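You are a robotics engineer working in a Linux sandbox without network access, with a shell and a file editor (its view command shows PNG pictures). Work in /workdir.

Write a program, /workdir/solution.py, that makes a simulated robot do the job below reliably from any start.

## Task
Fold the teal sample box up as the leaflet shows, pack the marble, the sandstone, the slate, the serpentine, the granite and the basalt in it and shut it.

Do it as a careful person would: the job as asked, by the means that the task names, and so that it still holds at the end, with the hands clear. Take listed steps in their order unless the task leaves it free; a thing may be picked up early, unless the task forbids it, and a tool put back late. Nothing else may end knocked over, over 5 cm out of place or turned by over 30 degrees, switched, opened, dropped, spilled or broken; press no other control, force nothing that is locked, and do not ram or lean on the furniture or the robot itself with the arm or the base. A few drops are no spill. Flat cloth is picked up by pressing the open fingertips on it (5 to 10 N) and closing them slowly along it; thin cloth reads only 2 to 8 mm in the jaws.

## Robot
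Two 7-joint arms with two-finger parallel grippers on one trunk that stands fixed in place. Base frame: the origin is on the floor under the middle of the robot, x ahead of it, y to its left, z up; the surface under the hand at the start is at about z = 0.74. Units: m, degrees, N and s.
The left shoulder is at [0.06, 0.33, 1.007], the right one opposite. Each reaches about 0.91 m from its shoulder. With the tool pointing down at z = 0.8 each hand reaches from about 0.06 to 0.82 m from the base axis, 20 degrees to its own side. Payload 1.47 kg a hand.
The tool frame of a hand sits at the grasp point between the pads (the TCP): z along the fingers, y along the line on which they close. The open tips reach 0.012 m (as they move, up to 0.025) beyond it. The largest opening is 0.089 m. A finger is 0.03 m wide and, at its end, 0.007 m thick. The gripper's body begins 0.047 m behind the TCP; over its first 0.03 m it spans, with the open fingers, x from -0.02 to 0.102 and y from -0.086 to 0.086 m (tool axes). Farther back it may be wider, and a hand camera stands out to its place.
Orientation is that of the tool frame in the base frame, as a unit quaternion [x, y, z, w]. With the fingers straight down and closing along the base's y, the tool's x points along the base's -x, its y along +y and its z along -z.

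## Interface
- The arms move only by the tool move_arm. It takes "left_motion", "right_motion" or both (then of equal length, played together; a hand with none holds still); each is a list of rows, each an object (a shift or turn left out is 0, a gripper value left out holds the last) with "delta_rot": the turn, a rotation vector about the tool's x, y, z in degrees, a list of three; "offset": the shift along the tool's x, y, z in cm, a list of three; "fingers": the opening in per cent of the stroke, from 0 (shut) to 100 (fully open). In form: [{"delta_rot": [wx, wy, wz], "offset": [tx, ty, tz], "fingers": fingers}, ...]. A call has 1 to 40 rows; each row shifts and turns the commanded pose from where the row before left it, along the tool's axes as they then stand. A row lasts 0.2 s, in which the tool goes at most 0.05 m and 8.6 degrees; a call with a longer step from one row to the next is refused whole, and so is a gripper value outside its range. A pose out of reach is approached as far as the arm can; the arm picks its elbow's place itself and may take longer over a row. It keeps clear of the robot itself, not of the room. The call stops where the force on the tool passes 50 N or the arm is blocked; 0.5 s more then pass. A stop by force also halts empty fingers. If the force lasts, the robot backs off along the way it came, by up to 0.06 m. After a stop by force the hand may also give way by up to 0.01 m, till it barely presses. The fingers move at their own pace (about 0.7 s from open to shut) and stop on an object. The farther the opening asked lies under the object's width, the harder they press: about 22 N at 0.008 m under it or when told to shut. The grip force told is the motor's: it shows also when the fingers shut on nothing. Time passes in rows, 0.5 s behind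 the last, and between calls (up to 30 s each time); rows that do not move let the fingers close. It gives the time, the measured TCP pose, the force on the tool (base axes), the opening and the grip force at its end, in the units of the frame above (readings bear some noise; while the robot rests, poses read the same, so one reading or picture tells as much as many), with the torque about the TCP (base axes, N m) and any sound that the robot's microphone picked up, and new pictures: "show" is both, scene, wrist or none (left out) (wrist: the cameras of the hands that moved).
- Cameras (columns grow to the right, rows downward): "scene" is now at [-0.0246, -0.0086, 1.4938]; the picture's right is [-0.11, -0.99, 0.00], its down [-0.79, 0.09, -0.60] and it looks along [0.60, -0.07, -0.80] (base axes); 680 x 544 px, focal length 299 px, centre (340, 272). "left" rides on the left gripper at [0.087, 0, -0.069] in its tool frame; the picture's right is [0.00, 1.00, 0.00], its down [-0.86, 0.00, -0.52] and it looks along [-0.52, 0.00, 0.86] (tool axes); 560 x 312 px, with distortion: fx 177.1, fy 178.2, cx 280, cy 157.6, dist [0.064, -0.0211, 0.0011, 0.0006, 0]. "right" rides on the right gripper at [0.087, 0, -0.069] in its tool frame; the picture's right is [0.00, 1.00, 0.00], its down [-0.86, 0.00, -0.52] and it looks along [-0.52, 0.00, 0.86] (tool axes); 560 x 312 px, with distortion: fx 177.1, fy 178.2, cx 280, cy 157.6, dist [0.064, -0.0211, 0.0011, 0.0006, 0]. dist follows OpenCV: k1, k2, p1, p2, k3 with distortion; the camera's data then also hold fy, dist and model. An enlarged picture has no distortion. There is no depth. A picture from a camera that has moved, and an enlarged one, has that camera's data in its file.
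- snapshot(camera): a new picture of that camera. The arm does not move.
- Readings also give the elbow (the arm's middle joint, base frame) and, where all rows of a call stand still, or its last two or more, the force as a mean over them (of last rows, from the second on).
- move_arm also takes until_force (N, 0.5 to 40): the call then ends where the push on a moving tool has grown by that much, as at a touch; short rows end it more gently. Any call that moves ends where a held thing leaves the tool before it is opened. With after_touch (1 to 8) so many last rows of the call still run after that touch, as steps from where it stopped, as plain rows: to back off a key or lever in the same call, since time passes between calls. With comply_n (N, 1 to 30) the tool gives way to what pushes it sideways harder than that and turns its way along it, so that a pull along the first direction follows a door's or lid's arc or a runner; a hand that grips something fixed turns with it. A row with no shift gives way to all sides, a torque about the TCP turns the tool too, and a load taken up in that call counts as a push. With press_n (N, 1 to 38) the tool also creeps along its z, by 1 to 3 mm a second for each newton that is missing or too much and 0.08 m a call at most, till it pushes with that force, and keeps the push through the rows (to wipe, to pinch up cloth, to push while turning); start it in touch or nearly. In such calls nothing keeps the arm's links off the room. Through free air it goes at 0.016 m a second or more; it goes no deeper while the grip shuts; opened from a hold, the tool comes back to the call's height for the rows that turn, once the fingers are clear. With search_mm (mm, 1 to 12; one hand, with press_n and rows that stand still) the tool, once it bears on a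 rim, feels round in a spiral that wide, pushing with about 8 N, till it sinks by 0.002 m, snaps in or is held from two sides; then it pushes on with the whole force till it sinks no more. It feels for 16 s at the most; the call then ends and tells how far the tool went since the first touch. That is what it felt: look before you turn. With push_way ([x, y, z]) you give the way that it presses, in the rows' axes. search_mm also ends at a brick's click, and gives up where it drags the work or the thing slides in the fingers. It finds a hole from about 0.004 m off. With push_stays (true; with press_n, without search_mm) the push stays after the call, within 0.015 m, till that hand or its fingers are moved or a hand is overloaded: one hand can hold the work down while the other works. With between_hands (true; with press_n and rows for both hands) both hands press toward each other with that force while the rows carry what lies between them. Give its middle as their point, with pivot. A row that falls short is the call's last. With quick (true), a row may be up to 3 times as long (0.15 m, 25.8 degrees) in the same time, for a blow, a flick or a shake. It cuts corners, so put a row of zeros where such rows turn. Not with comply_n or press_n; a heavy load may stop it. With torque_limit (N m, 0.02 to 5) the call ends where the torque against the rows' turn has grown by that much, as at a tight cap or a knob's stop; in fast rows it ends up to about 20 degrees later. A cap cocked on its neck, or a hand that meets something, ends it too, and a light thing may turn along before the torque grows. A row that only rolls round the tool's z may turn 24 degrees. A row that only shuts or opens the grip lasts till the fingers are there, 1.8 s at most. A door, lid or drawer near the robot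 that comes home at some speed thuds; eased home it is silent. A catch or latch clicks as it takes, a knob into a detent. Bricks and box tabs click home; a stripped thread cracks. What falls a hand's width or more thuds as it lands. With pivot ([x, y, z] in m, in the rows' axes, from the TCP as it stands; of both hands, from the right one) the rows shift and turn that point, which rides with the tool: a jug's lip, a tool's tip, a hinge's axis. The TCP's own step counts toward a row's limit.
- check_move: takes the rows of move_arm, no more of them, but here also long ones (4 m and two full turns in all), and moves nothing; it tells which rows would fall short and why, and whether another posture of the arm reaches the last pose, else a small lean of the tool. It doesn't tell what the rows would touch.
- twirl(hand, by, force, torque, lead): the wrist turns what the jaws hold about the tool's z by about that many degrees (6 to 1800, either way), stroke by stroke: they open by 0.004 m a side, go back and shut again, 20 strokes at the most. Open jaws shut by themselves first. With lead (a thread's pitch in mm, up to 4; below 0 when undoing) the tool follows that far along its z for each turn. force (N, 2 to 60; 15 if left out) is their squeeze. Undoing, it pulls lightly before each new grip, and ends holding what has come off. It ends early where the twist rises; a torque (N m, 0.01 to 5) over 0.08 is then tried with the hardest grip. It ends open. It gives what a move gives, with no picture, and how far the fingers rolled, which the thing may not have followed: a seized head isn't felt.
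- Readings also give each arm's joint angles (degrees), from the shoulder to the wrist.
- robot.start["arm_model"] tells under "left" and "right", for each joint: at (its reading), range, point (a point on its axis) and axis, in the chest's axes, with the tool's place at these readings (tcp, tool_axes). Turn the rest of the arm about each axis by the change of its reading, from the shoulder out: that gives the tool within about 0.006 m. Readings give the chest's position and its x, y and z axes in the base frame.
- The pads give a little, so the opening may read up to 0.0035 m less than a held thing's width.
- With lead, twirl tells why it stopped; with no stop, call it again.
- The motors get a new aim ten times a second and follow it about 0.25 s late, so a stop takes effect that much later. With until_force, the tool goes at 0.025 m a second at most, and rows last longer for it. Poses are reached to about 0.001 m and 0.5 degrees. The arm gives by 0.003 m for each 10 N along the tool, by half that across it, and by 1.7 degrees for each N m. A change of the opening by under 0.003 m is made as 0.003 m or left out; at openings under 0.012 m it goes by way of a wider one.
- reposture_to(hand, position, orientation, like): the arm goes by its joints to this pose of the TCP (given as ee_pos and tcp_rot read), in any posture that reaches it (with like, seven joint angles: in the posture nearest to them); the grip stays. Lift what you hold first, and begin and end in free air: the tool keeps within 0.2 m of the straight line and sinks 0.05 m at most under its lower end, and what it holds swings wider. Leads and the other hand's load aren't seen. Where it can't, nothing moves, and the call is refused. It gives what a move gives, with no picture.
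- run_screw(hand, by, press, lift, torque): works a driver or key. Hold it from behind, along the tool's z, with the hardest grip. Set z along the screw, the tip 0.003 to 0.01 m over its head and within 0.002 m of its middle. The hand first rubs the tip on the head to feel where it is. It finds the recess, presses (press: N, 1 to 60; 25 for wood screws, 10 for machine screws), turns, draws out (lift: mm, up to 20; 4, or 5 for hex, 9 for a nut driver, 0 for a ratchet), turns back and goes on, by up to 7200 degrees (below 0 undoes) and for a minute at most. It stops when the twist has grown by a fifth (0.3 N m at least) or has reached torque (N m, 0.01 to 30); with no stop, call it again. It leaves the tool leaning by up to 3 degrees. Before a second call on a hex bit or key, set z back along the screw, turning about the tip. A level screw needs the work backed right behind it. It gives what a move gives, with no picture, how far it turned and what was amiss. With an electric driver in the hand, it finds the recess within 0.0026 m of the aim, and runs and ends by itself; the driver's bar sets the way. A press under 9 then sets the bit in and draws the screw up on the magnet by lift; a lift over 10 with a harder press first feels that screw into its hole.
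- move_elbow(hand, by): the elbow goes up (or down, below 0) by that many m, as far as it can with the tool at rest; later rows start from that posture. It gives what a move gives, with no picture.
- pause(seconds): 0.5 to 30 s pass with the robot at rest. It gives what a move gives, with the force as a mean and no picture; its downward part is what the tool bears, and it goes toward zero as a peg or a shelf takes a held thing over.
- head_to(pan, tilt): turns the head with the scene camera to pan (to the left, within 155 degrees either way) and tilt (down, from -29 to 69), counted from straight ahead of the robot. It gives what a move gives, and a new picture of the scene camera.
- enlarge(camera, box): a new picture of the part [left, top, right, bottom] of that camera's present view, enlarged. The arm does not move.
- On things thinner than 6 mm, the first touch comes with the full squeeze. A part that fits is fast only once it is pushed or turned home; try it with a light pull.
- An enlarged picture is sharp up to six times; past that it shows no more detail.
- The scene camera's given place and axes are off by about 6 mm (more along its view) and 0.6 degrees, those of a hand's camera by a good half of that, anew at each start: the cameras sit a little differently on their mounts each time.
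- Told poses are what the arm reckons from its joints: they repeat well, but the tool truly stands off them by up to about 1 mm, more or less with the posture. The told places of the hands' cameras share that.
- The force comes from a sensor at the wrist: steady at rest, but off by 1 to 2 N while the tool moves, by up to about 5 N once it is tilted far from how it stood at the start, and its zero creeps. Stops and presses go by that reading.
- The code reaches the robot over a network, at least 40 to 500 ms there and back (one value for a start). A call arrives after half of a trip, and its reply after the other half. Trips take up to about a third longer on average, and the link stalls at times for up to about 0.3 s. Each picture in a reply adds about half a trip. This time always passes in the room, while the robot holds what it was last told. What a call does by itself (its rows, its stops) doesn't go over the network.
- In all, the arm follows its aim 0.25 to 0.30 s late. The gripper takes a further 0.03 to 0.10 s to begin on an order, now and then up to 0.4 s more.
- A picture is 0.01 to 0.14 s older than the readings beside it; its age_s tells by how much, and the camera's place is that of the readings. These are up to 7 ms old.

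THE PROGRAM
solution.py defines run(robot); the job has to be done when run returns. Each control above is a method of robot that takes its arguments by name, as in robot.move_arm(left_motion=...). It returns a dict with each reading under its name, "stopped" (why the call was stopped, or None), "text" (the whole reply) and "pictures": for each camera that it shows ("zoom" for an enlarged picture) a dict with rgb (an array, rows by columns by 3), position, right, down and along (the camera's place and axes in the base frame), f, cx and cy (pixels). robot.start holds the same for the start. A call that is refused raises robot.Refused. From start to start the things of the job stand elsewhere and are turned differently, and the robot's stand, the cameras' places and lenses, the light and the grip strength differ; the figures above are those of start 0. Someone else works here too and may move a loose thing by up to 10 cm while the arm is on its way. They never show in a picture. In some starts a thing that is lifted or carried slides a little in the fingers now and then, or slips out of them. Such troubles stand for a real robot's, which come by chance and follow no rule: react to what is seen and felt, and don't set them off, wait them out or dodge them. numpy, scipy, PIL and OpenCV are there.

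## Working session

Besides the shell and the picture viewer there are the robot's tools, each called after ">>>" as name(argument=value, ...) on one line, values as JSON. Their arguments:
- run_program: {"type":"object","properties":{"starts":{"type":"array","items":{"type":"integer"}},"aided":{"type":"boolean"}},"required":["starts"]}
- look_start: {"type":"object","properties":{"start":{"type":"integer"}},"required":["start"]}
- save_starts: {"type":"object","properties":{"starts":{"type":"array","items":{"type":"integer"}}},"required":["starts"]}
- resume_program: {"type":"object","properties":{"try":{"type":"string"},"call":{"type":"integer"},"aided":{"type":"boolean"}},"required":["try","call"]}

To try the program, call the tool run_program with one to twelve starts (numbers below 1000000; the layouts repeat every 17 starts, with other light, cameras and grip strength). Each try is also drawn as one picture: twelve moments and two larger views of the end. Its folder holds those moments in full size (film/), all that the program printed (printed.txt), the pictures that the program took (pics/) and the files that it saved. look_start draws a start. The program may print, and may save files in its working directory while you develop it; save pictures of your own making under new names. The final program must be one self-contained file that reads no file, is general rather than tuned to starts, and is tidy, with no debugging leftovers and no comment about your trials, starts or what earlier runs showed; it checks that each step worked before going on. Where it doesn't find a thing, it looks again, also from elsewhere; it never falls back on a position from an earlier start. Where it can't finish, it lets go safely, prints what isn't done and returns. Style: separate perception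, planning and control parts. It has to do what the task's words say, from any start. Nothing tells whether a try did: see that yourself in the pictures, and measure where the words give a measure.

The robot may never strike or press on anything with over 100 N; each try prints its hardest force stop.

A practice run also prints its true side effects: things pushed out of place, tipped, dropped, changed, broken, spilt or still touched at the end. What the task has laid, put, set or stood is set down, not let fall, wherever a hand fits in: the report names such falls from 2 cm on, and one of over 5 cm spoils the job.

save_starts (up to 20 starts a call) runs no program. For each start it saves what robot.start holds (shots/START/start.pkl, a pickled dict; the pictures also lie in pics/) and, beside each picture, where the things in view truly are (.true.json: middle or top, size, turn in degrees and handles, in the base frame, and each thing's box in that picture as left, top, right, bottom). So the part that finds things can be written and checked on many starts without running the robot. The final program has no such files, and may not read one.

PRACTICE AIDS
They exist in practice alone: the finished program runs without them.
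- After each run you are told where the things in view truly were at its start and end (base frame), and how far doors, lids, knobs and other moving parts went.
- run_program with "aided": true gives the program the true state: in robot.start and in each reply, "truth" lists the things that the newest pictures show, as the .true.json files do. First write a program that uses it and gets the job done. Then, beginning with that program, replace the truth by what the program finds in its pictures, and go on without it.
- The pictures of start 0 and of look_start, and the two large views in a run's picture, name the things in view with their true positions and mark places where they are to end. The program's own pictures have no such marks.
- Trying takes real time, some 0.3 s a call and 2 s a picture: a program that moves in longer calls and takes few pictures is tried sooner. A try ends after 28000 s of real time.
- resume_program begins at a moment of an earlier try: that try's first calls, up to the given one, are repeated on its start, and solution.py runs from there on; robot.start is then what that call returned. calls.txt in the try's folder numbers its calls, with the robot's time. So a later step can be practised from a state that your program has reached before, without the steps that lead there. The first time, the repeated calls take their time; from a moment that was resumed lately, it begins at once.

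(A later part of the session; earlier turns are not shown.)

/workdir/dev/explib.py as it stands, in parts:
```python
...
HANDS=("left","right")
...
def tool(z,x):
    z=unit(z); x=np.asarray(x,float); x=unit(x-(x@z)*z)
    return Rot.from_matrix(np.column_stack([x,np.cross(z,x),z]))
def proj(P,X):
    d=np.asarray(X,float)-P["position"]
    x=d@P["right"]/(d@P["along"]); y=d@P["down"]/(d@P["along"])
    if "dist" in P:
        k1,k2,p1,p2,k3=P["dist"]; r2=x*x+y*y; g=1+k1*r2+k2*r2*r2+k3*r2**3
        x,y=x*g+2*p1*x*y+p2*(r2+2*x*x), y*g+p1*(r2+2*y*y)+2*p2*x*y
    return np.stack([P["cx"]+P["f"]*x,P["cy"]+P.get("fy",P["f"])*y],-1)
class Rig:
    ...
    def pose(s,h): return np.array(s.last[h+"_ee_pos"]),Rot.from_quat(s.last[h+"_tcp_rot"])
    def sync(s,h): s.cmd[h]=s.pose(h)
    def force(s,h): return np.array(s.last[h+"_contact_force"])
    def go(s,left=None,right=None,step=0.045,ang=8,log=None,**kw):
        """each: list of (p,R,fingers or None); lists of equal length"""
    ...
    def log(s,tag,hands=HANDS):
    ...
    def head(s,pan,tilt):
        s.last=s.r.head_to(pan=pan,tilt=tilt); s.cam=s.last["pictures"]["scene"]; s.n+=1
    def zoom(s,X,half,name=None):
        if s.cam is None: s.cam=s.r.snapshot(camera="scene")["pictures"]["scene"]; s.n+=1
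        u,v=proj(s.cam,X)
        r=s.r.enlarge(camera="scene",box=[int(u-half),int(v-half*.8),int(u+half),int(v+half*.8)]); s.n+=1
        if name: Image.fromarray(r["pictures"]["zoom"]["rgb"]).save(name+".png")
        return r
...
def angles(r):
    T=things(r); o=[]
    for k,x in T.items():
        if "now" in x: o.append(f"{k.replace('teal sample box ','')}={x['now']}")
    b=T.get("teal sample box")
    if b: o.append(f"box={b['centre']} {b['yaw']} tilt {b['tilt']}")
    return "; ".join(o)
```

View /workdir/v/rect.png

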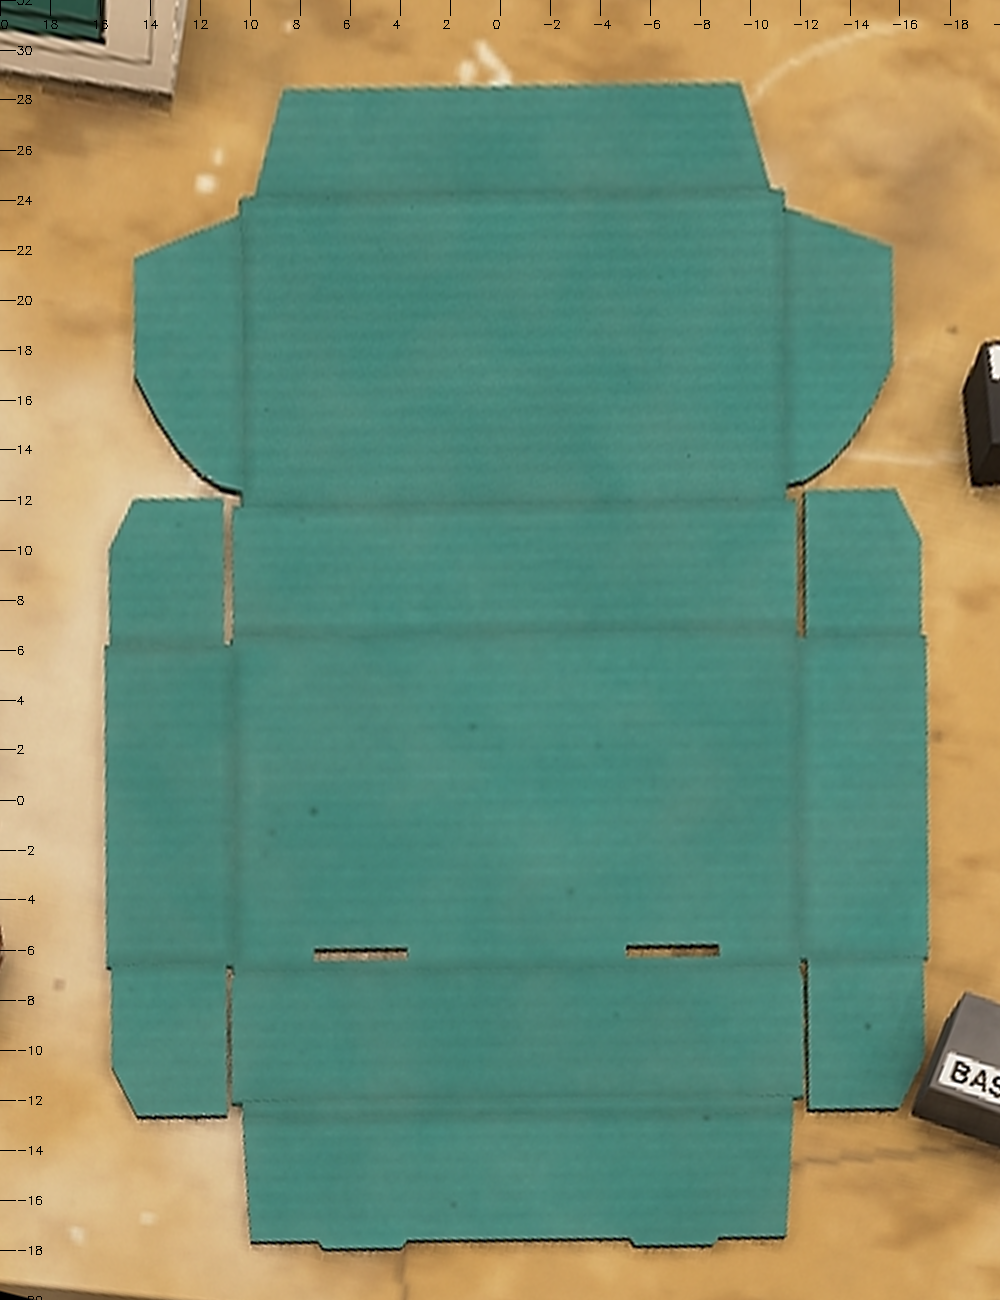

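View /workdir/v/grip.png

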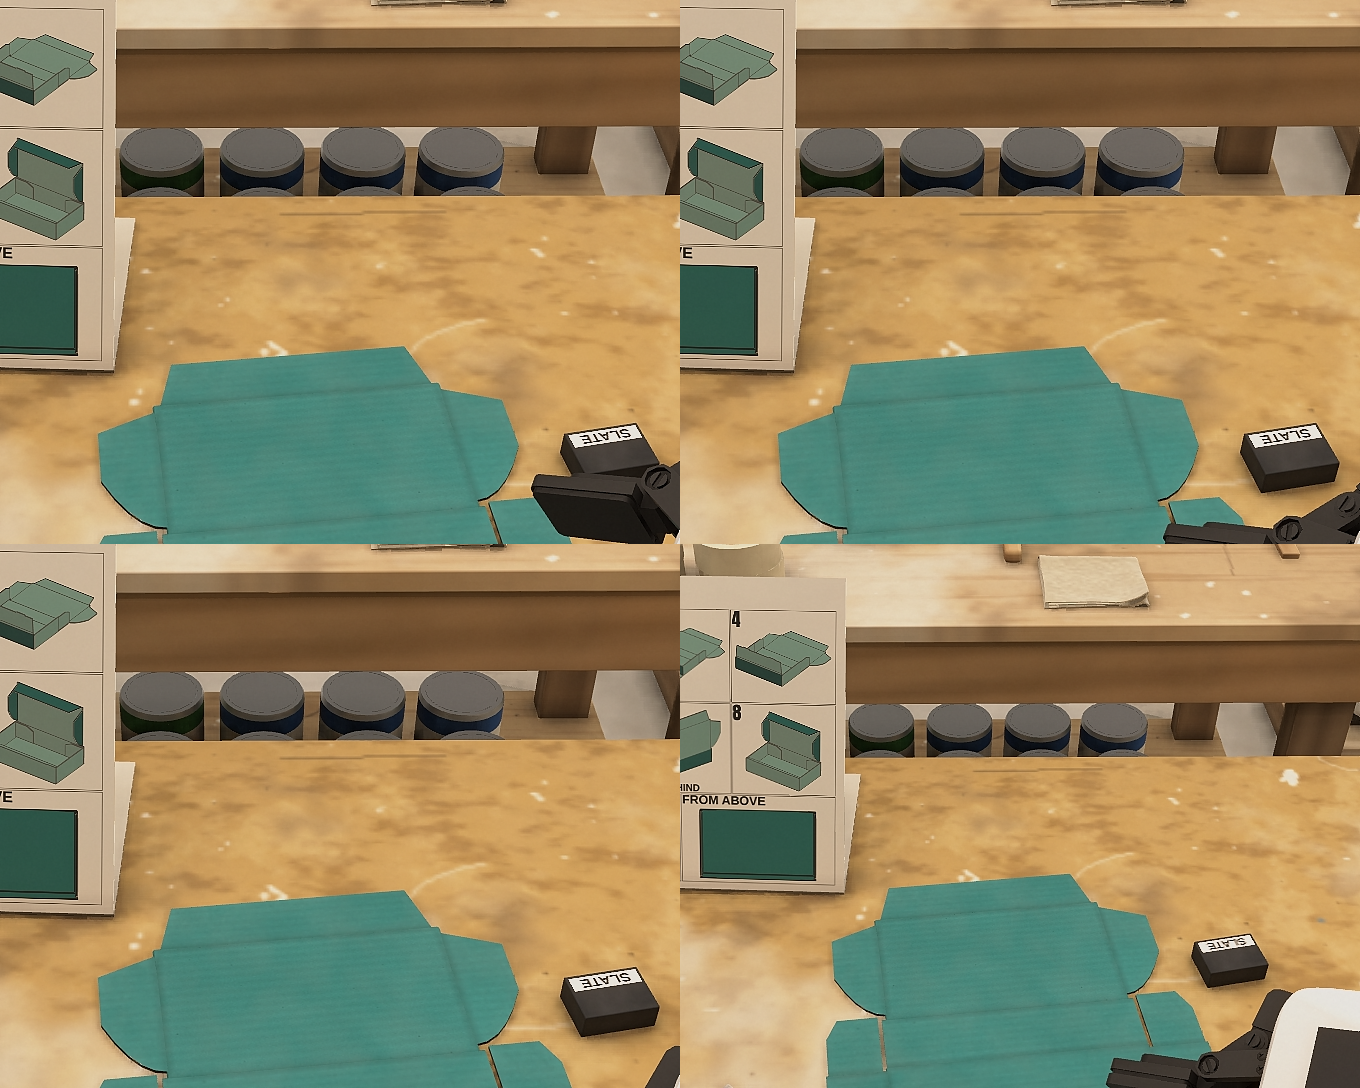

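```bash
cd /workdir; cat > dev/kin.py <<'EOF'
class Kin:
    def __init__(s,start,h,model=None):
        m=(model or start["arm_model"])[h]
        C=np.array(start["chest axes"]).T; c=np.array(start["chest position"])
        s.q0=np.radians(m["at"]); s.lim=np.radians(m["range"])
        s.pt=np.array(m["point"])@C.T+c; s.ax=np.array(m["axis"])@C.T; s.ax/=np.linalg.norm(s.ax,axis=1)[:,None]
        s.tcp=C@np.array(m["tcp"])+c; s.R0=Rot.from_matrix(C@np.array(m["tool_axes"]).T).as_matrix()
        s.K=np.array([[[0,-a[2],a[1]],[a[2],0,-a[0]],[-a[1],a[0],0]] for a in s.ax]); s.K2=s.K@s.K
    def fk(s,q):
        R=np.eye(3); t=np.zeros(3); P=np.zeros((7,3)); A=np.zeros((7,3)); d=q-s.q0
        Rs=np.eye(3)+np.sin(d)[:,None,None]*s.K+(1-np.cos(d))[:,None,None]*s.K2
        for i in range(7):
            P[i]=R@s.pt[i]+t; A[i]=R@s.ax[i]
            R=R@Rs[i]; t=P[i]-R@s.pt[i]
        return R@s.tcp+t,R@s.R0,P,A
    def ik(s,p,R,q,it=60,margin=0.05,pull=None):
        R=R.as_matrix() if hasattr(R,"as_matrix") else R
        q=np.array(q,float); lo=s.lim[:,0]+margin; hi=s.lim[:,1]-margin
        for k in range(it):
            x,M,P,A=s.fk(q)
            e=np.r_[p-x,0.3*cv2.Rodrigues(R@M.T)[0].ravel()]
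            if np.linalg.norm(e)<2e-4 and (pull is None or k>12): return q,True
            J=np.vstack([np.cross(A,x-P).T,0.3*A.T])
            Ji=J.T@np.linalg.inv(J@J.T+1e-4*np.eye(6))
            dq=Ji@e
            if pull is not None and k<=12: dq+=(np.eye(7)-Ji@J)@(0.3*(pull-q))
            q=np.clip(q+dq*min(1,0.4/(np.abs(dq).max()+1e-9)),lo,hi)
        return q,False
NAT={"left":np.radians([25,0,0,100,0,70,0]),"right":np.radians([25,0,0,100,0,70,0])}
EOF
python3 -c "
exec(open('dev/explib.py').read()); exec(open('dev/kin.py').read())
s=pickle.load(open('shots/0/start.pkl','rb'))
for h,q,p in (('left',[51.4, -73.6, -50.6, 119.8, -53.7, 112.9, -175.3],[0.2996, 0.5997, 1.0501]),('right',[-127.4, 74.8, 129.6, 119.6, -54.4, 113.9, -174.5],[0.3009, -0.5997, 1.0499])):
    k=Kin(s,h); print(k.fk(np.radians(q))[0],p)
    x,R,P,A=k.fk(np.zeros(7)); print(x,R,P,A,sep='\n')
for i in range(17):
    s=pickle.load(open(f'shots/{i}/start.pkl','rb')); print(s['left_joint angles'],s['right_joint angles'])
"
```

```text
[0.2997 0.5998 1.0504] [0.2996, 0.5997, 1.0501]
[-0.0412  0.3302  1.8895]
[[-1.     -0.0003 -0.    ]
 [ 0.0003 -1.      0.0001]
 [-0.      0.0001  1.    ]]
[[ 0.06    0.3301  1.0072]
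 [ 0.06    0.3301  1.0072]
 [ 0.0599  0.3301  1.3002]
 [ 0.1125  0.3301  1.3002]
 [ 0.035   0.3301  1.6427]
 [ 0.035   0.3301  1.6427]
 [-0.0411  0.3301  1.7397]]
[[ 0.      0.     -1.    ]
 [ 0.0001  1.      0.    ]
 [ 0.     -0.     -1.    ]
 [ 0.0002  1.      0.    ]
 [ 0.0001  0.0001 -1.    ]
 [ 0.0003  1.     -0.    ]
 [ 0.     -0.0001 -1.    ]]
[ 0.3007 -0.5994  1.0496] [0.3009, -0.5997, 1.0499]
[-0.0412 -0.3298  1.8894]
[[-1.     -0.0003 -0.    ]
 [ 0.0003 -1.     -0.    ]
 [-0.     -0.      1.    ]]
[[ 0.0598 -0.3299  1.0072]
 [ 0.0598 -0.3299  1.0072]
 [ 0.0598 -0.3299  1.3002]
 [ 0.1123 -0.3299  1.3002]
 [ 0.0349 -0.3299  1.6426]
 [ 0.0349 -0.3299  1.6426]
 [-0.0412 -0.3299  1.7396]]
[[ 0.      0.      1.    ]
 [ 0.0002  1.      0.    ]
 [-0.     -0.0001  1.    ]
 [ 0.0002  1.      0.    ]
 [ 0.0001 -0.      1.    ]
 [ 0.0002  1.      0.    ]
 [ 0.     -0.      1.    ]]
[26.4, -5.3, 2.2, 121.8, 0.2, 63.6, -151.4] [-70.5, 25.9, 87.6, 105.4, -26.9, 75.0, -155.8]
[43.5, -28.7, -21.9, 122.8, -10.3, 84.2, -155.0] [30.4, -3.9, 0.2, 115.4, 0.0, 68.5, -149.5]
[78.4, -22.5, -62.7, 121.0, -21.3, 71.2, -155.1] [83.0, -21.7, -50.4, 120.2, -17.2, 74.7, -140.6]
[52.0, -10.2, -22.7, 114.2, -4.1, 75.3, -149.4] [81.3, -22.0, -69.6, 118.6, -21.9, 70.8, -159.3]
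[58.0, -39.9, -32.6, 125.8, -20.1, 89.4, -147.9] [26.4, -4.3, 4.2, 110.1, 0.3, 74.2, -149.4]
[92.1, -27.7, -68.2, 120.1, -26.9, 72.8, -145.0] [81.6, -27.4, -48.6, 120.6, -20.6, 79.0, -139.5]
[60.1, -32.1, -33.2, 121.9, -17.0, 86.0, -147.7] [30.4, -3.6, 0.2, 116.2, 0.0, 67.4, -149.3]
[37.6, -22.6, -16.7, 129.0, -6.6, 72.8, -155.9] [61.3, -21.0, -22.1, 117.4, -7.8, 82.3, -138.3]
[38.8, -17.6, -15.1, 124.3, -4.7, 72.8, -154.2] [-12.7, 8.3, -30.2, 95.9, 4.3, 76.9, 136.3]
[104.3, -35.6, -75.6, 119.7, -35.9, 74.0, -136.8] [10.2, -0.7, 3.4, 116.3, 0.0, 64.4, -166.5]
[81.4, -23.2, -59.4, 124.6, -21.3, 69.0, -147.8] [83.9, -40.4, -57.3, 128.8, -33.9, 78.3, -138.2]
[39.9, -10.9, -13.0, 121.9, -2.6, 68.7, -152.0] [111.6, -40.9, -87.6, 98.7, -41.1, 84.9, -150.8]
[59.8, -33.7, -33.2, 122.8, -17.8, 86.6, -147.7] [26.8, -2.4, 5.2, 107.4, 0.2, 74.9, -148.1]
[82.0, -43.2, -46.5, 124.1, -29.9, 88.9, -134.8] [24.1, 1.5, 5.3, 108.1, -0.1, 70.3, -150.5]
[104.1, -30.4, -74.9, 115.9, -30.4, 75.0, -140.0] [95.1, -45.2, -60.9, 121.9, -38.4, 85.4, -132.9]
[38.7, -17.9, -15.2, 125.3, -4.9, 72.2, -154.4] [-71.7, 24.4, 95.2, 111.4, -25.5, 72.6, -147.9]
[38.8, -18.7, -15.4, 124.5, -5.0, 73.6, -154.7] [-54.8, -15.2, 7.7, 122.6, 2.1, 72.5, 132.0]
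```

```bash
cd /workdir; cat > dev/e2.py <<'EOF'
def run(robot):
    g=Rig(robot)
    def rep(h,p,R,like):
        g.last=robot.reposture_to(hand=h,position=list(map(float,p)),orientation=R.as_quat().tolist(),like=like); g.sync(h); g.n+=1
        print(g.last[h+"_joint angles"],g.last[h+"_ee_pos"])
    D=tool([0,0,-1],[-1,0,0])
    g.go(left=[([0.40,0.40,1.05],D,None)],log="left away")
    g.head(0,40)
    a=g.cam["along"]; dn=g.cam["down"]; rt=g.cam["right"]
    p=g.cam["position"]+0.7*a
    out=[]
    K=Kin(robot.start,"right")
    for R,fs in ((tool(-rt,-a),(100,50,0)),(tool(-rt,-dn),(0,))):
        best=None
        rng=np.random.default_rng(0)
        for t in range(30):
            q,ok=K.ik(p,R,NAT["right"]+rng.normal(0,0.8,7))
            if ok and (best is None or np.abs(q-NAT["right"]).sum()<np.abs(best-NAT["right"]).sum()): best=q
        print(np.degrees(best))
        rep("right",p,R,np.degrees(best).tolist())
        for f in fs:
            g.go(right=[(None,None,f)],log="f")
            r=g.zoom(p+0.06*rt,56); out.append((g.last,r))
    pickle.dump(out,open("grip.pkl","wb"))
EOF
cat dev/explib.py dev/kin.py dev/e2.py > solution.py
```

```text
(no output)
```

>>> run_program(starts=[0])

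```text
start 0: the program ran to its end; ended at 22 s after 12 calls; force stops 0; side effects: none; picture: runs/004_start0/film.png
truly, at the start (base frame, m): teal sample box middle [0.529, -0.088, 0.741], turned -84.0 degrees; marble middle [0.521, 0.16, 0.75], turned -40.0 degrees; teal sample box inside top [0.531, -0.088, 0.743], turned -84.0 degrees; sandstone middle [0.584, -0.371, 0.75], turned -15.0 degrees; slate middle [0.697, -0.277, 0.75], turned 101.0 degrees; serpentine middle [0.545, 0.295, 0.75], turned 49.0 degrees; granite middle [0.441, 0.14, 0.75], turned 69.0 degrees; basalt middle [0.435, -0.288, 0.75], turned -105.0 degrees; teal sample box left front ear middle [0.422, 0.038, 0.741], turned to -0.0 degrees (shut 90.0, open 0.0); teal sample box left side middle [0.514, 0.048, 0.741], turned to 0.0 degrees (shut 90.0, open 0.0); teal sample box right side middle [0.545, -0.224, 0.741], turned to 0.0 degrees (shut 90.0, open 0.0); teal sample box right back ear middle [0.636, -0.214, 0.741], turned to 0.0 degrees (shut 90.0, open 0.0); teal sample box right front ear middle [0.453, -0.234, 0.741], turned to -0.0 degrees (shut 90.0, open 0.0); teal sample box left back ear middle [0.605, 0.059, 0.741], turned to 0.0 degrees (shut 90.0, open 0.0); teal sample box front wall middle [0.438, -0.098, 0.741], turned to -0.0 degrees (shut 90.0, open 0.0); teal sample box wall top middle [0.409, -0.102, 0.741], turned to -0.0 degrees (shut 90.0, open 0.0)
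truly, at the end (base frame, m): teal sample box middle [0.529, -0.088, 0.741], turned -84.0 degrees; marble middle [0.521, 0.16, 0.75], turned -40.0 degrees; teal sample box inside top [0.531, -0.088, 0.743], turned -84.0 degrees; sandstone middle [0.584, -0.371, 0.75], turned -15.0 degrees; slate middle [0.697, -0.277, 0.75], turned 101.0 degrees; serpentine middle [0.545, 0.295, 0.75], turned 49.0 degrees; granite middle [0.441, 0.14, 0.75], turned 69.0 degrees; basalt middle [0.435, -0.288, 0.75], turned -105.0 degrees; teal sample box left side middle [0.514, 0.048, 0.741], turned to 0.0 degrees (shut 90.0, open 0.0); teal sample box left back ear middle [0.605, 0.059, 0.741], turned to 0.0 degrees (shut 90.0, open 0.0); teal sample box left front ear middle [0.422, 0.038, 0.741], turned to -0.0 degrees (shut 90.0, open 0.0); teal sample box back wall middle [0.621, -0.078, 0.741], turned to -0.0 degrees (shut 90.0, open 0.0); teal sample box front wall middle [0.438, -0.098, 0.741], turned to -0.0 degrees (shut 90.0, open 0.0); teal sample box wall top middle [0.409, -0.102, 0.741], turned to -0.0 degrees (shut 90.0, open 0.0); teal sample box inner wall middle [0.381, -0.105, 0.741], turned to -0.0 degrees (shut 90.0, open 0.0); teal sample box left lid wing middle [0.696, 0.058, 0.741], turned to 0.0 degrees (shut 90.0, open 0.0)
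truly, parts that move: teal sample box left front ear turns from 90 (shut) to 0 (open) degrees: -0 at the start, -0 to -0 on the way, -0 at the end; teal sample box left side turns from 90 (shut) to 0 (open) degrees: 0 at the start, 0 to 0 on the way, 0 at the end; teal sample box right side turns from 90 (shut) to 0 (open) degrees: 0 at the start, 0 to 0 on the way, 0 at the end; teal sample box right back ear turns from 90 (shut) to 0 (open) degrees: 0 at the start, 0 to 0 on the way, 0 at the end; teal sample box right front ear turns from 90 (shut) to 0 (open) degrees: -0 at the start, -0 to -0 on the way, -0 at the end; teal sample box left back ear turns from 90 (shut) to 0 (open) degrees: 0 at the start, 0 to 0 on the way, 0 at the end; teal sample box front wall turns from 90 (shut) to 0 (open) degrees: -0 at the start, -0 to -0 on the way, -0 at the end; teal sample box wall top turns from 90 (shut) to 0 (open) degrees: -0 at the start, -0 to -0 on the way, -0 at the end
[1] left away t=2.1 | l err=[-0.4  0.  -0.8] a=0.1 F=[ 0.  -0.3 -0.1] gap=0.0888
[ 16.0405  40.2485  -9.2071  95.3532 -79.3988 -87.7847  -5.0366]
[-37.0, 79.7, 87.4, 87.6, -166.9, -39.9, 36.5] [0.5241, -0.0007, 1.0629]
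[4] f t=9.8 | r err=[ 0.3 -0.1  0.4] a=0.2 F=[-1.  -0.1  0.3] gap=0.0888
[6] f t=11.7 | r err=[ 0.2 -0.1  0.3] a=0.1 F=[-0.9 -0.1  0.3] gap=0.0439
[8] f t=13.7 | r err=[ 0.2 -0.1  0.3] a=0.1 F=[-1.  -0.1  0.3] gap=0.0
[ 12.3203  11.2574  -0.9719 120.4272  97.8101  81.5968 -92.3049]
[11.7, 11.1, -0.3, 120.5, 97.7, 81.5, -92.5] [0.524, -0.0013, 1.0637]
[11] f t=21.6 | r err=[ 0.1  0.  -0.2] a=0.2 F=[-1.2 -0.1  0.3] gap=0.0
```

```bash
cd /workdir; python3 -c "
exec(open('dev/explib.py').read())
G=pickle.load(open('runs/004_start0/grip.pkl','rb'))
W=Image.new('RGB',(1400,1200))
for i,(l,r) in enumerate(G):
    P=r['pictures']['zoom']; p=np.array(l['right_ee_pos']); R=Rot.from_quat(l['right_tcp_rot']).as_matrix()
    Z,Y=np.meshgrid(np.arange(700)*0.0003-0.17,np.arange(600)*0.0003-(0.09 if i<3 else 0.06))
    X=p+Z[...,None]*R[:,2]+Y[...,None]*R[:,1 if i<3 else 0]
    px=proj(P,X).astype(np.float32)-0.5
    im=cv2.remap(P['rgb'],px[...,0],px[...,1],cv2.INTER_CUBIC)
    im=(255*(im/255.)**0.6).astype(np.uint8)
    for k in range(-16,4):
        x=int((k/100+0.17)/0.0003); cv2.line(im,(x,0),(x,600 if k==0 else 12),(255,0,0),1); cv2.putText(im,str(k),(x-8,24),0,0.35,(255,0,0),1)
    for k in range(-9,13):
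        y=int((k/100+(0.09 if i<3 else 0.06))/0.0003); cv2.line(im,(0 if k==0 else 688,y),(700,y),(255,0,0),1); cv2.putText(im,str(k),(668,y+4),0,0.35,(255,0,0),1)
    W.paste(Image.fromarray(im),((i%2)*700,(i//2)*600))
W.save('v/grip.png')
"
```

```text
(no output)
```

View /workdir/v/grip.png

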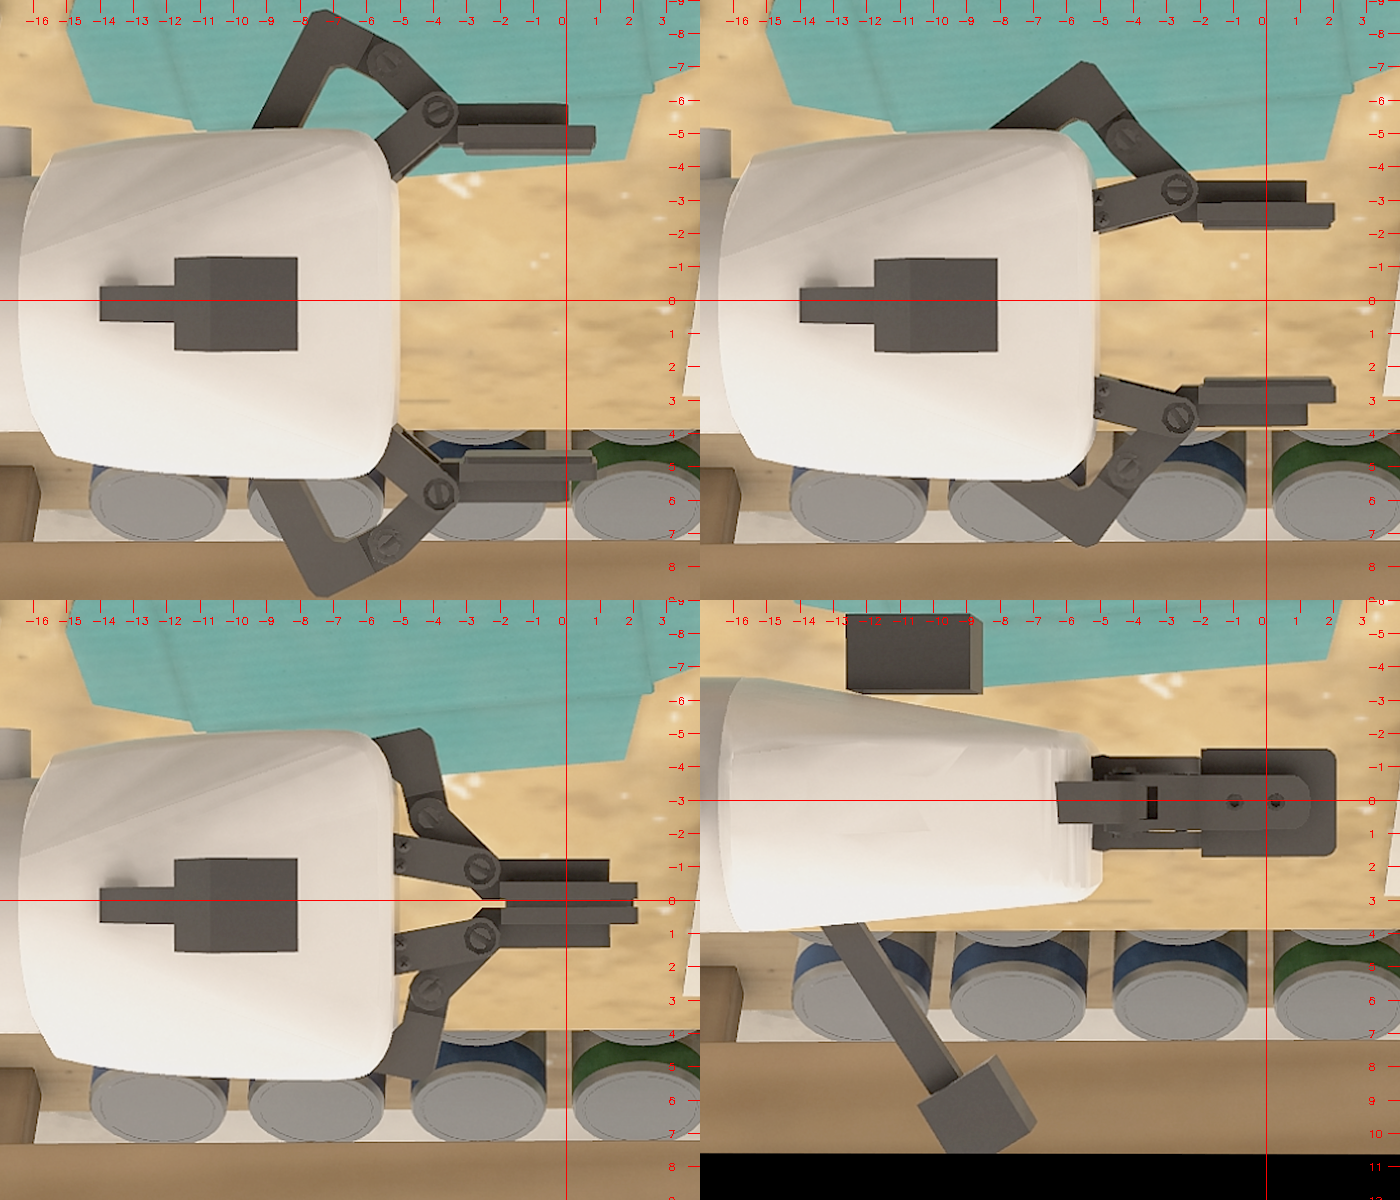

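```bash
cd /workdir; cat >> dev/explib.py <<'EOF'
class Box:
    def __init__(s,c,yaw,z=0.74):
        s.o=np.array([c[0],c[1],z]); s.R=Rot.from_euler("z",yaw,degrees=True)
    def p(s,u,v,w): return s.o+s.R.apply(np.array([u,v,w])/1000)
    def d(s,u,v,w): return s.R.apply([u,v,w])
    def inv(s,p): return s.R.inv().apply(p-s.o)*1000
    def tool(s,z,x): return s.R*tool(z,x)
def sd(a): return np.sin(np.radians(a))
def cd(a): return np.cos(np.radians(a))
TIP=0.0245
def at(p,R,f=None,off=(0,0,TIP)): return (p-R.apply(off),R,f)
def tip(g,h,off=(0,0,TIP)):
    p,R=g.pose(h); return p+R.apply(off)
def rep(g,h,p,R,seed=None,tries=30):
    K=g.K[h]; best=None; rng=np.random.default_rng(0); nat=NAT[h] if seed is None else np.radians(seed)
    for t in range(tries):
        q,ok=K.ik(p,R,nat+rng.normal(0,0.6 if t else 0,7),pull=nat)
        if ok and (best is None or np.abs(q-nat).sum()<np.abs(best-nat).sum()): best=q
    g.last=g.r.reposture_to(hand=h,position=list(map(float,p)),orientation=R.as_quat().tolist(),like=np.degrees(best).tolist()); g.cmd[h]=(np.array(p),R); g.n+=1
    print(f"[{g.n}] rep",h,np.round(np.degrees(best)),g.last[h+"_joint angles"])
EOF
cat > dev/e3.py <<'EOF'
def run(robot):
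    g=Rig(robot); g.K={h:Kin(robot.start,h) for h in HANDS}
    B=Box([0.529,-0.088],6.4)
    RL=B.tool([0,-sd(25),-cd(25)],[1,0,0]); RR=B.tool([0,0,-1],[1,0,0])
    g.go(left=[(None,None,0)],right=[(None,None,0)])
    rep(g,"right",*at(B.p(0,-175,150),RR)[:2])
    rep(g,"left",*at(B.p(0,40,150),RL)[:2])
    g.go(left=[at(B.p(0,20,15),RL)],right=[at(B.p(0,-175,10),RR)],log="above")
    g.go(right=[at(B.p(0,-175,-5),RR)],until_force=3,step=0.002,log="touch"); print(B.inv(tip(g,"right")))
    print(g.last["text"])
    g.go(left=[at(B.p(0,20,-5),RL)],until_force=10,step=0.002,log="hold"); print(B.inv(tip(g,"left")))
    t=B.inv(tip(g,"right")); h=t[2]+0.8
    g.go(right=[at(B.p(0,-175,h),RR)],log="rise"); print(B.inv(tip(g,"right")))
    g.go(right=[at(B.p(0,-160,h),RR)],until_force=3,step=0.001,log="edge"); t=B.inv(tip(g,"right")); print(t)
    print(angles(g.zoom(B.p(0,-100,20),70,"a")))
    for th in (3,6,10,15,20,30,45):
        g.go(right=[at(B.p(0,t[1]+0.4+50*(1-cd(th))-1.5*sd(th),h+50*sd(th)),RR)],step=0.002,log=f"th{th}")
        if th in (10,45): print(angles(g.zoom(B.p(0,-100,20),70,f"b{th}")))
    g.log("end")
EOF
cat dev/explib.py dev/kin.py dev/e3.py > solution.py
```

```text
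(no output)
```

>>> run_program(starts=[0], aided=true)

```text
start 0: the program ran to its end; ended at 34 s after 18 calls; force stops 0; side effects: samplebox is still touched; picture: runs/005_start0/film.png
truly, at the start (base frame, m): teal sample box middle [0.529, -0.088, 0.741], turned -84.0 degrees; marble middle [0.521, 0.16, 0.75], turned -40.0 degrees; teal sample box inside top [0.531, -0.088, 0.743], turned -84.0 degrees; sandstone middle [0.584, -0.371, 0.75], turned -15.0 degrees; slate middle [0.697, -0.277, 0.75], turned 101.0 degrees; serpentine middle [0.545, 0.295, 0.75], turned 49.0 degrees; granite middle [0.441, 0.14, 0.75], turned 69.0 degrees; basalt middle [0.435, -0.288, 0.75], turned -105.0 degrees; teal sample box left front ear middle [0.422, 0.038, 0.741], turned to -0.0 degrees (shut 90.0, open 0.0); teal sample box left side middle [0.514, 0.048, 0.741], turned to 0.0 degrees (shut 90.0, open 0.0); teal sample box right side middle [0.545, -0.224, 0.741], turned to 0.0 degrees (shut 90.0, open 0.0); teal sample box right back ear middle [0.636, -0.214, 0.741], turned to 0.0 degrees (shut 90.0, open 0.0); teal sample box right front ear middle [0.453, -0.234, 0.741], turned to -0.0 degrees (shut 90.0, open 0.0); teal sample box left back ear middle [0.605, 0.059, 0.741], turned to 0.0 degrees (shut 90.0, open 0.0); teal sample box front wall middle [0.438, -0.098, 0.741], turned to -0.0 degrees (shut 90.0, open 0.0); teal sample box wall top middle [0.409, -0.102, 0.741], turned to -0.0 degrees (shut 90.0, open 0.0)
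truly, at the end (base frame, m): teal sample box middle [0.53, -0.088, 0.741], turned -84.0 degrees; marble middle [0.521, 0.16, 0.75], turned -40.0 degrees; teal sample box inside top [0.531, -0.088, 0.743], turned -84.0 degrees; sandstone middle [0.584, -0.371, 0.75], turned -15.0 degrees; slate middle [0.697, -0.277, 0.75], turned 101.0 degrees; serpentine middle [0.545, 0.295, 0.75], turned 49.0 degrees; granite middle [0.441, 0.14, 0.75], turned 69.0 degrees; basalt middle [0.435, -0.288, 0.75], turned -105.0 degrees; teal sample box right side middle [0.545, -0.225, 0.741], turned to 0.0 degrees (shut 90.0, open 0.0); teal sample box front wall middle [0.438, -0.099, 0.741], turned to 0.0 degrees (shut 90.0, open 0.0); teal sample box back wall middle [0.621, -0.078, 0.741], turned to 0.0 degrees (shut 90.0, open 0.0); teal sample box right front ear middle [0.453, -0.235, 0.742], turned to 0.0 degrees (shut 90.0, open 0.0); teal sample box left side middle [0.514, 0.048, 0.742], turned to 0.0 degrees (shut 90.0, open 0.0); teal sample box right back ear middle [0.636, -0.214, 0.742], turned to 0.0 degrees (shut 90.0, open 0.0); teal sample box wall top middle [0.409, -0.102, 0.741], turned to -0.0 degrees (shut 90.0, open 0.0); teal sample box left front ear middle [0.422, 0.037, 0.742], turned to -0.0 degrees (shut 90.0, open 0.0)
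truly, parts that move: teal sample box left front ear turns from 90 (shut) to 0 (open) degrees: -0 at the start, -0 to -0 on the way, -0 at the end; teal sample box left side turns from 90 (shut) to 0 (open) degrees: 0 at the start, 0 to 0 on the way, 0 at the end; teal sample box right side turns from 90 (shut) to 0 (open) degrees: 0 at the start, 0 to 0 on the way, 0 at the end; teal sample box right back ear turns from 90 (shut) to 0 (open) degrees: 0 at the start, 0 to 0 on the way, 0 at the end; teal sample box right front ear turns from 90 (shut) to 0 (open) degrees: -0 at the start, -0 to -0 on the way, 0 at the end; teal sample box left back ear turns from 90 (shut) to 0 (open) degrees: 0 at the start, 0 to 0 on the way, 0 at the end; teal sample box front wall turns from 90 (shut) to 0 (open) degrees: -0 at the start, -0 to -0 on the way, 0 at the end; teal sample box wall top turns from 90 (shut) to 0 (open) degrees: -0 at the start, -0 to -0 on the way, -0 at the end
bow: [0.2348, 0.223, 1.2229]
right_ee_pos: [0.5487, -0.262, 0.7651]
right_tcp_rot: [0.998, 0.058, -0.002, 0.002]
right_contact_force: [-0.1, -0.2, 0.4]
right_ft_torque: [0.03, 0.01, 0.01]
right_finger_gap: 0.0
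right_gripper_force: 17.9
right_joint angles: [14.8, 23.6, -6.8, 123.0, 4.5, 33.8, -1.8]
right_elbow: [0.2209, -0.2939, 1.2549]
right joints allow a turn about the tool's z of: [210.0, -220.0]
chest position: [-0.0001, 0.0001, 1.0072]
chest axes: [[1.0, 0.0, 0.0], [0.0, 1.0, 0.0], [0.0, 0.0, 1.0]]
head pan, tilt: [-6.4, 52.8]
stopped in row 7 (right hand): the force on the tool changed by as much as was asked; the commanded pose now lies on the row's line, as far along as the tool got
[6] hold t=17.2 | l err=[0. 0. 0.] a=0.0 F=[-0.6  0.7  2.1] gap=0.0 STOP stopped in row 10 (left hand): the force on the tool changed by as much as was asked; the commanded pose now lies on the row's line, as far along as t
[ 0.6779 19.664   3.4938]
[7] rise t=18.5 | r err=[ 0.2 -0.3 -0. ] a=0.4 F=[ 0.2 -0.2  0.2] gap=0.0
[   0.0562 -175.4029    1.4004]
[8] edge t=21.4 | r err=[0. 0. 0.] a=0.0 F=[-0.6 -0.4  2.7] gap=0.0 STOP stopped in row 10 (right hand): the force on the tool changed by as much as was asked; the commanded pose now lies on the row's line, as far along as 
[   0.7055 -166.9225    2.9004]
right side=-0.0; right front ear=0.0; front wall=0.0; right back ear=0.0; back wall=0.0; left side=0.0; wall top=-0.0; left front ear=-0.0; box=[0.53, -0.088, 0.741] -84.0 tilt 0
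[10] th3 t=23.1 | r err=[-0.2 -0.6 -0.8] a=0.5 F=[ 1.3 -0.4  2.1] gap=0.0
[11] th6 t=24.4 | r err=[-1.4 -0.5 -1.2] a=0.6 F=[ 0.  -0.3 -0.1] gap=0.0
[12] th10 t=25.7 | r err=[-0.7  0.2 -1.6] a=0.6 F=[ 0.  -0.4 -0.2] gap=0.0
right side=0.0; right front ear=0.0; front wall=0.0; back wall=0.0; right back ear=0.0; left side=0.0; wall top=-0.0; left back ear=0.0; box=[0.53, -0.088, 0.741] -84.0 tilt 0
[14] th15 t=27.9 | r err=[-0.8 -0.9 -1.5] a=0.6 F=[-0.2  0.   0.1] gap=0.0
[15] th20 t=29.3 | r err=[-0.8 -1.  -1.5] a=0.6 F=[-0.1 -0.1 -0.1] gap=0.0
[16] th30 t=31.2 | r err=[-0.6 -0.4 -1.4] a=0.6 F=[ 0.1  0.  -0.3] gap=0.0
[17] th45 t=33.5 | r err=[-0.4 -0.2 -1.4] a=0.6 F=[-0.1  0.  -0.4] gap=0.0
right side=0.0; front wall=0.0; back wall=0.0; right front ear=0.0; left side=0.0; right back ear=0.0; wall top=-0.0; left front ear=-0.0; box=[0.53, -0.088, 0.741] -84.0 tilt 0
[18] end t=33.5 | l err=[-0.6  0.1  0.2] a=0.0 F=[-0.3  0.1  0.7] gap=0.0 | r err=[-0.4 -0.2 -1.4] a=0.6 F=[-0.1  0.  -0.4] gap=0.0
```

```bash
cd /workdir; head -c 900 runs/005_start0/printed.txt; cat > dev/mont.py <<'EOF'
import sys
from PIL import Image, ImageDraw
fs=sys.argv[2:]; cols=int(sys.argv[1]); w=min(680,1500//cols); h=int(w*0.8)
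W=Image.new('RGB',(cols*w,((len(fs)+cols-1)//cols)*h))
for i,f in enumerate(fs):
    im=Image.open(f).convert('RGB'); im.thumbnail((w,h),Image.LANCZOS); ImageDraw.Draw(im).text((3,3),f.split('/')[-1],fill=(255,0,0)); W.paste(im,((i%cols)*w,(i//cols)*h))
W.save('/workdir/v/m.png')
EOF
python3 dev/mont.py 2 runs/005_start0/a.png runs/005_start0/b10.png
```

```text
[2] rep right [ 15.   8.  -8. 117.   1.  56.   1.] [13.6, 7.7, -5.8, 116.6, 0.7, 56.0, 1.0]
[3] rep left [ 31.  17.   3. 111.  29.  40.  19.] [32.6, 16.7, 1.1, 110.9, 29.9, 39.7, 18.7]
[4] above t=11.9 | l err=[-0.1 -0.4 -0.1] a=0.3 F=[0.  0.1 0. ] gap=0.0 | r err=[ 0.1 -0.3 -0.1] a=0.4 F=[0.1 0.  0. ] gap=0.0
[5] touch t=14.2 | r err=[0. 0. 0.] a=0.0 F=[-0.1 -0.2  0.4] gap=0.0 STOP stopped in row 7 (right hand): the force on the tool changed by as much as was asked; the commanded pose now lies on the row's line, as far along as t
[   0.0785 -175.2042    0.6004]
t: 14.2
left_ee_pos: [0.5254, -0.058, 0.7771]
left_tcp_rot: [0.975, 0.053, 0.013, 0.216]
left_contact_force: [0.0, 0.0, -0.1]
left_ft_torque: [-0.01, 0.0, 0.01]
left_finger_gap: 0.0
left_gripper_force: 17.9
left_joint angles: [29.3, 33.4, 8.5, 110.2, 35.9, 23.5, 10.3]
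left_elbow: [0.2348, 0.223, 1.2229]
right_ee_pos: [0.5487, -0.
```

View /workdir/v/m.png

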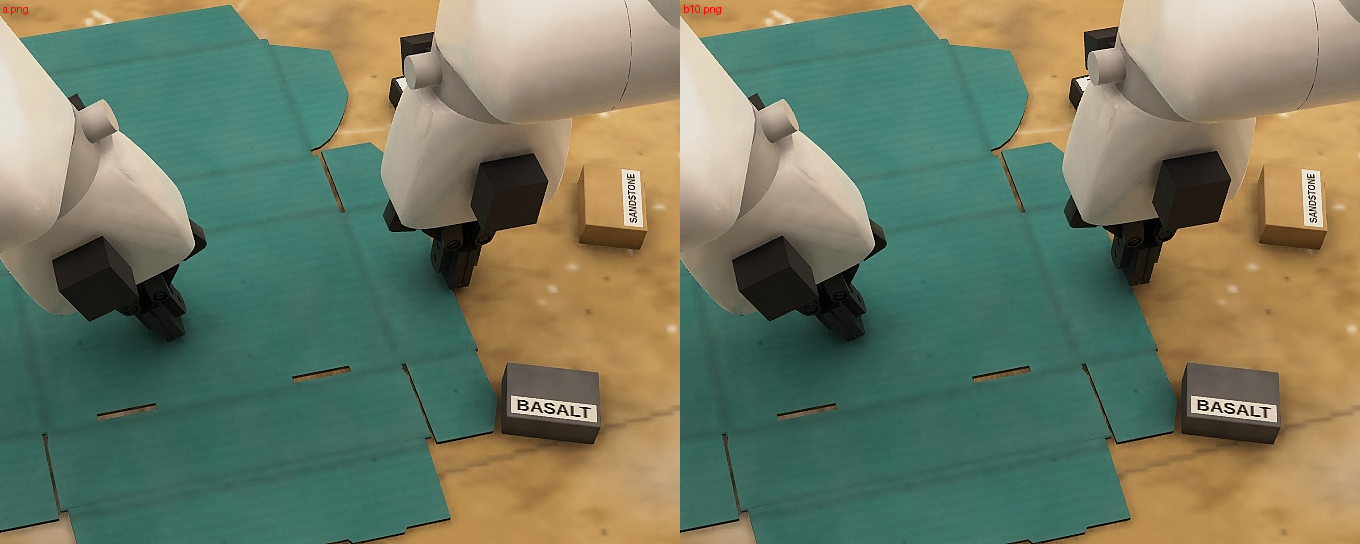

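```bash
cd /workdir; python3 - <<'EOF'
import pickle
s=pickle.load(open('shots/0/start.pkl','rb'))
open('dev/kin.py','a').write("\nSTART0="+repr({k:s[k] for k in ("arm_model","chest axes","chest position")})+"\n")
EOF
cat >> dev/explib.py <<'EOF'
def setup(robot):
    g=Rig(robot); g.K={h:Kin(START0,h) for h in HANDS}; return g
def show(g,B,tag,hands=HANDS,off=(0,0,TIP)):
    t=f"[{g.n}] {tag}"
    for h in hands:
        t+=f" | {h[0]} {np.round(B.inv(tip(g,h,off)),1)} F={np.round(B.R.inv().apply(g.force(h)),1)}"
    if g.last["stopped"]: t+=" STOP "+g.last["stopped"][:60]
    for l in g.last["text"].split("\n"):
        if "reach" in l or "sound" in l or "heard" in l or "click" in l: t+=" ## "+l[:160]
    print(t)
def hold(g,h,n,way=None,rows=8):
    kw={} if way is None else {"push_way":g.cmd[h][1].inv().apply(way).tolist()}
    g.last=g.r.move_arm(**{h+"_motion":[{}]*rows},press_n=n,push_stays=True,**kw); g.n+=1; g.sync(h)
EOF
cat > dev/e4.py <<'EOF'
def run(robot):
    g=setup(robot)
    B=Box([0.529,-0.088],6.4)
    RL=B.tool([0,-sd(25),-cd(25)],[1,0,0]); RR=B.tool([0,0,-1],[1,0,0])
    g.go(left=[at(B.p(0,20,7),RL)],right=[at(B.p(0,-174,2),RR)]); show(g,B,"near")
    hold(g,"left",12,[0,0,-1]); show(g,B,"hold"); print(g.last["text"][-300:])
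    for h in (1,0.5,0,-0.5):
        g.go(right=[at(B.p(0,-174,h),RR)]); show(g,B,f"down {h}")
    for v in np.arange(-171,-165.9,0.5):
        g.go(right=[at(B.p(0,v,0),RR)]); show(g,B,f"in {v}")
        if B.R.inv().apply(g.force("right"))[1]<-5: break
    for w in (0.5,1,1.5,2,3,4,6,8):
        g.go(right=[at(B.p(0,v+w*w/100,w),RR)]); show(g,B,f"up {w}")
    print(angles(g.zoom(B.p(0,-140,20),50,"a")))
EOF
cat dev/explib.py dev/kin.py dev/e4.py > solution.py
```

```text
(no output)
```

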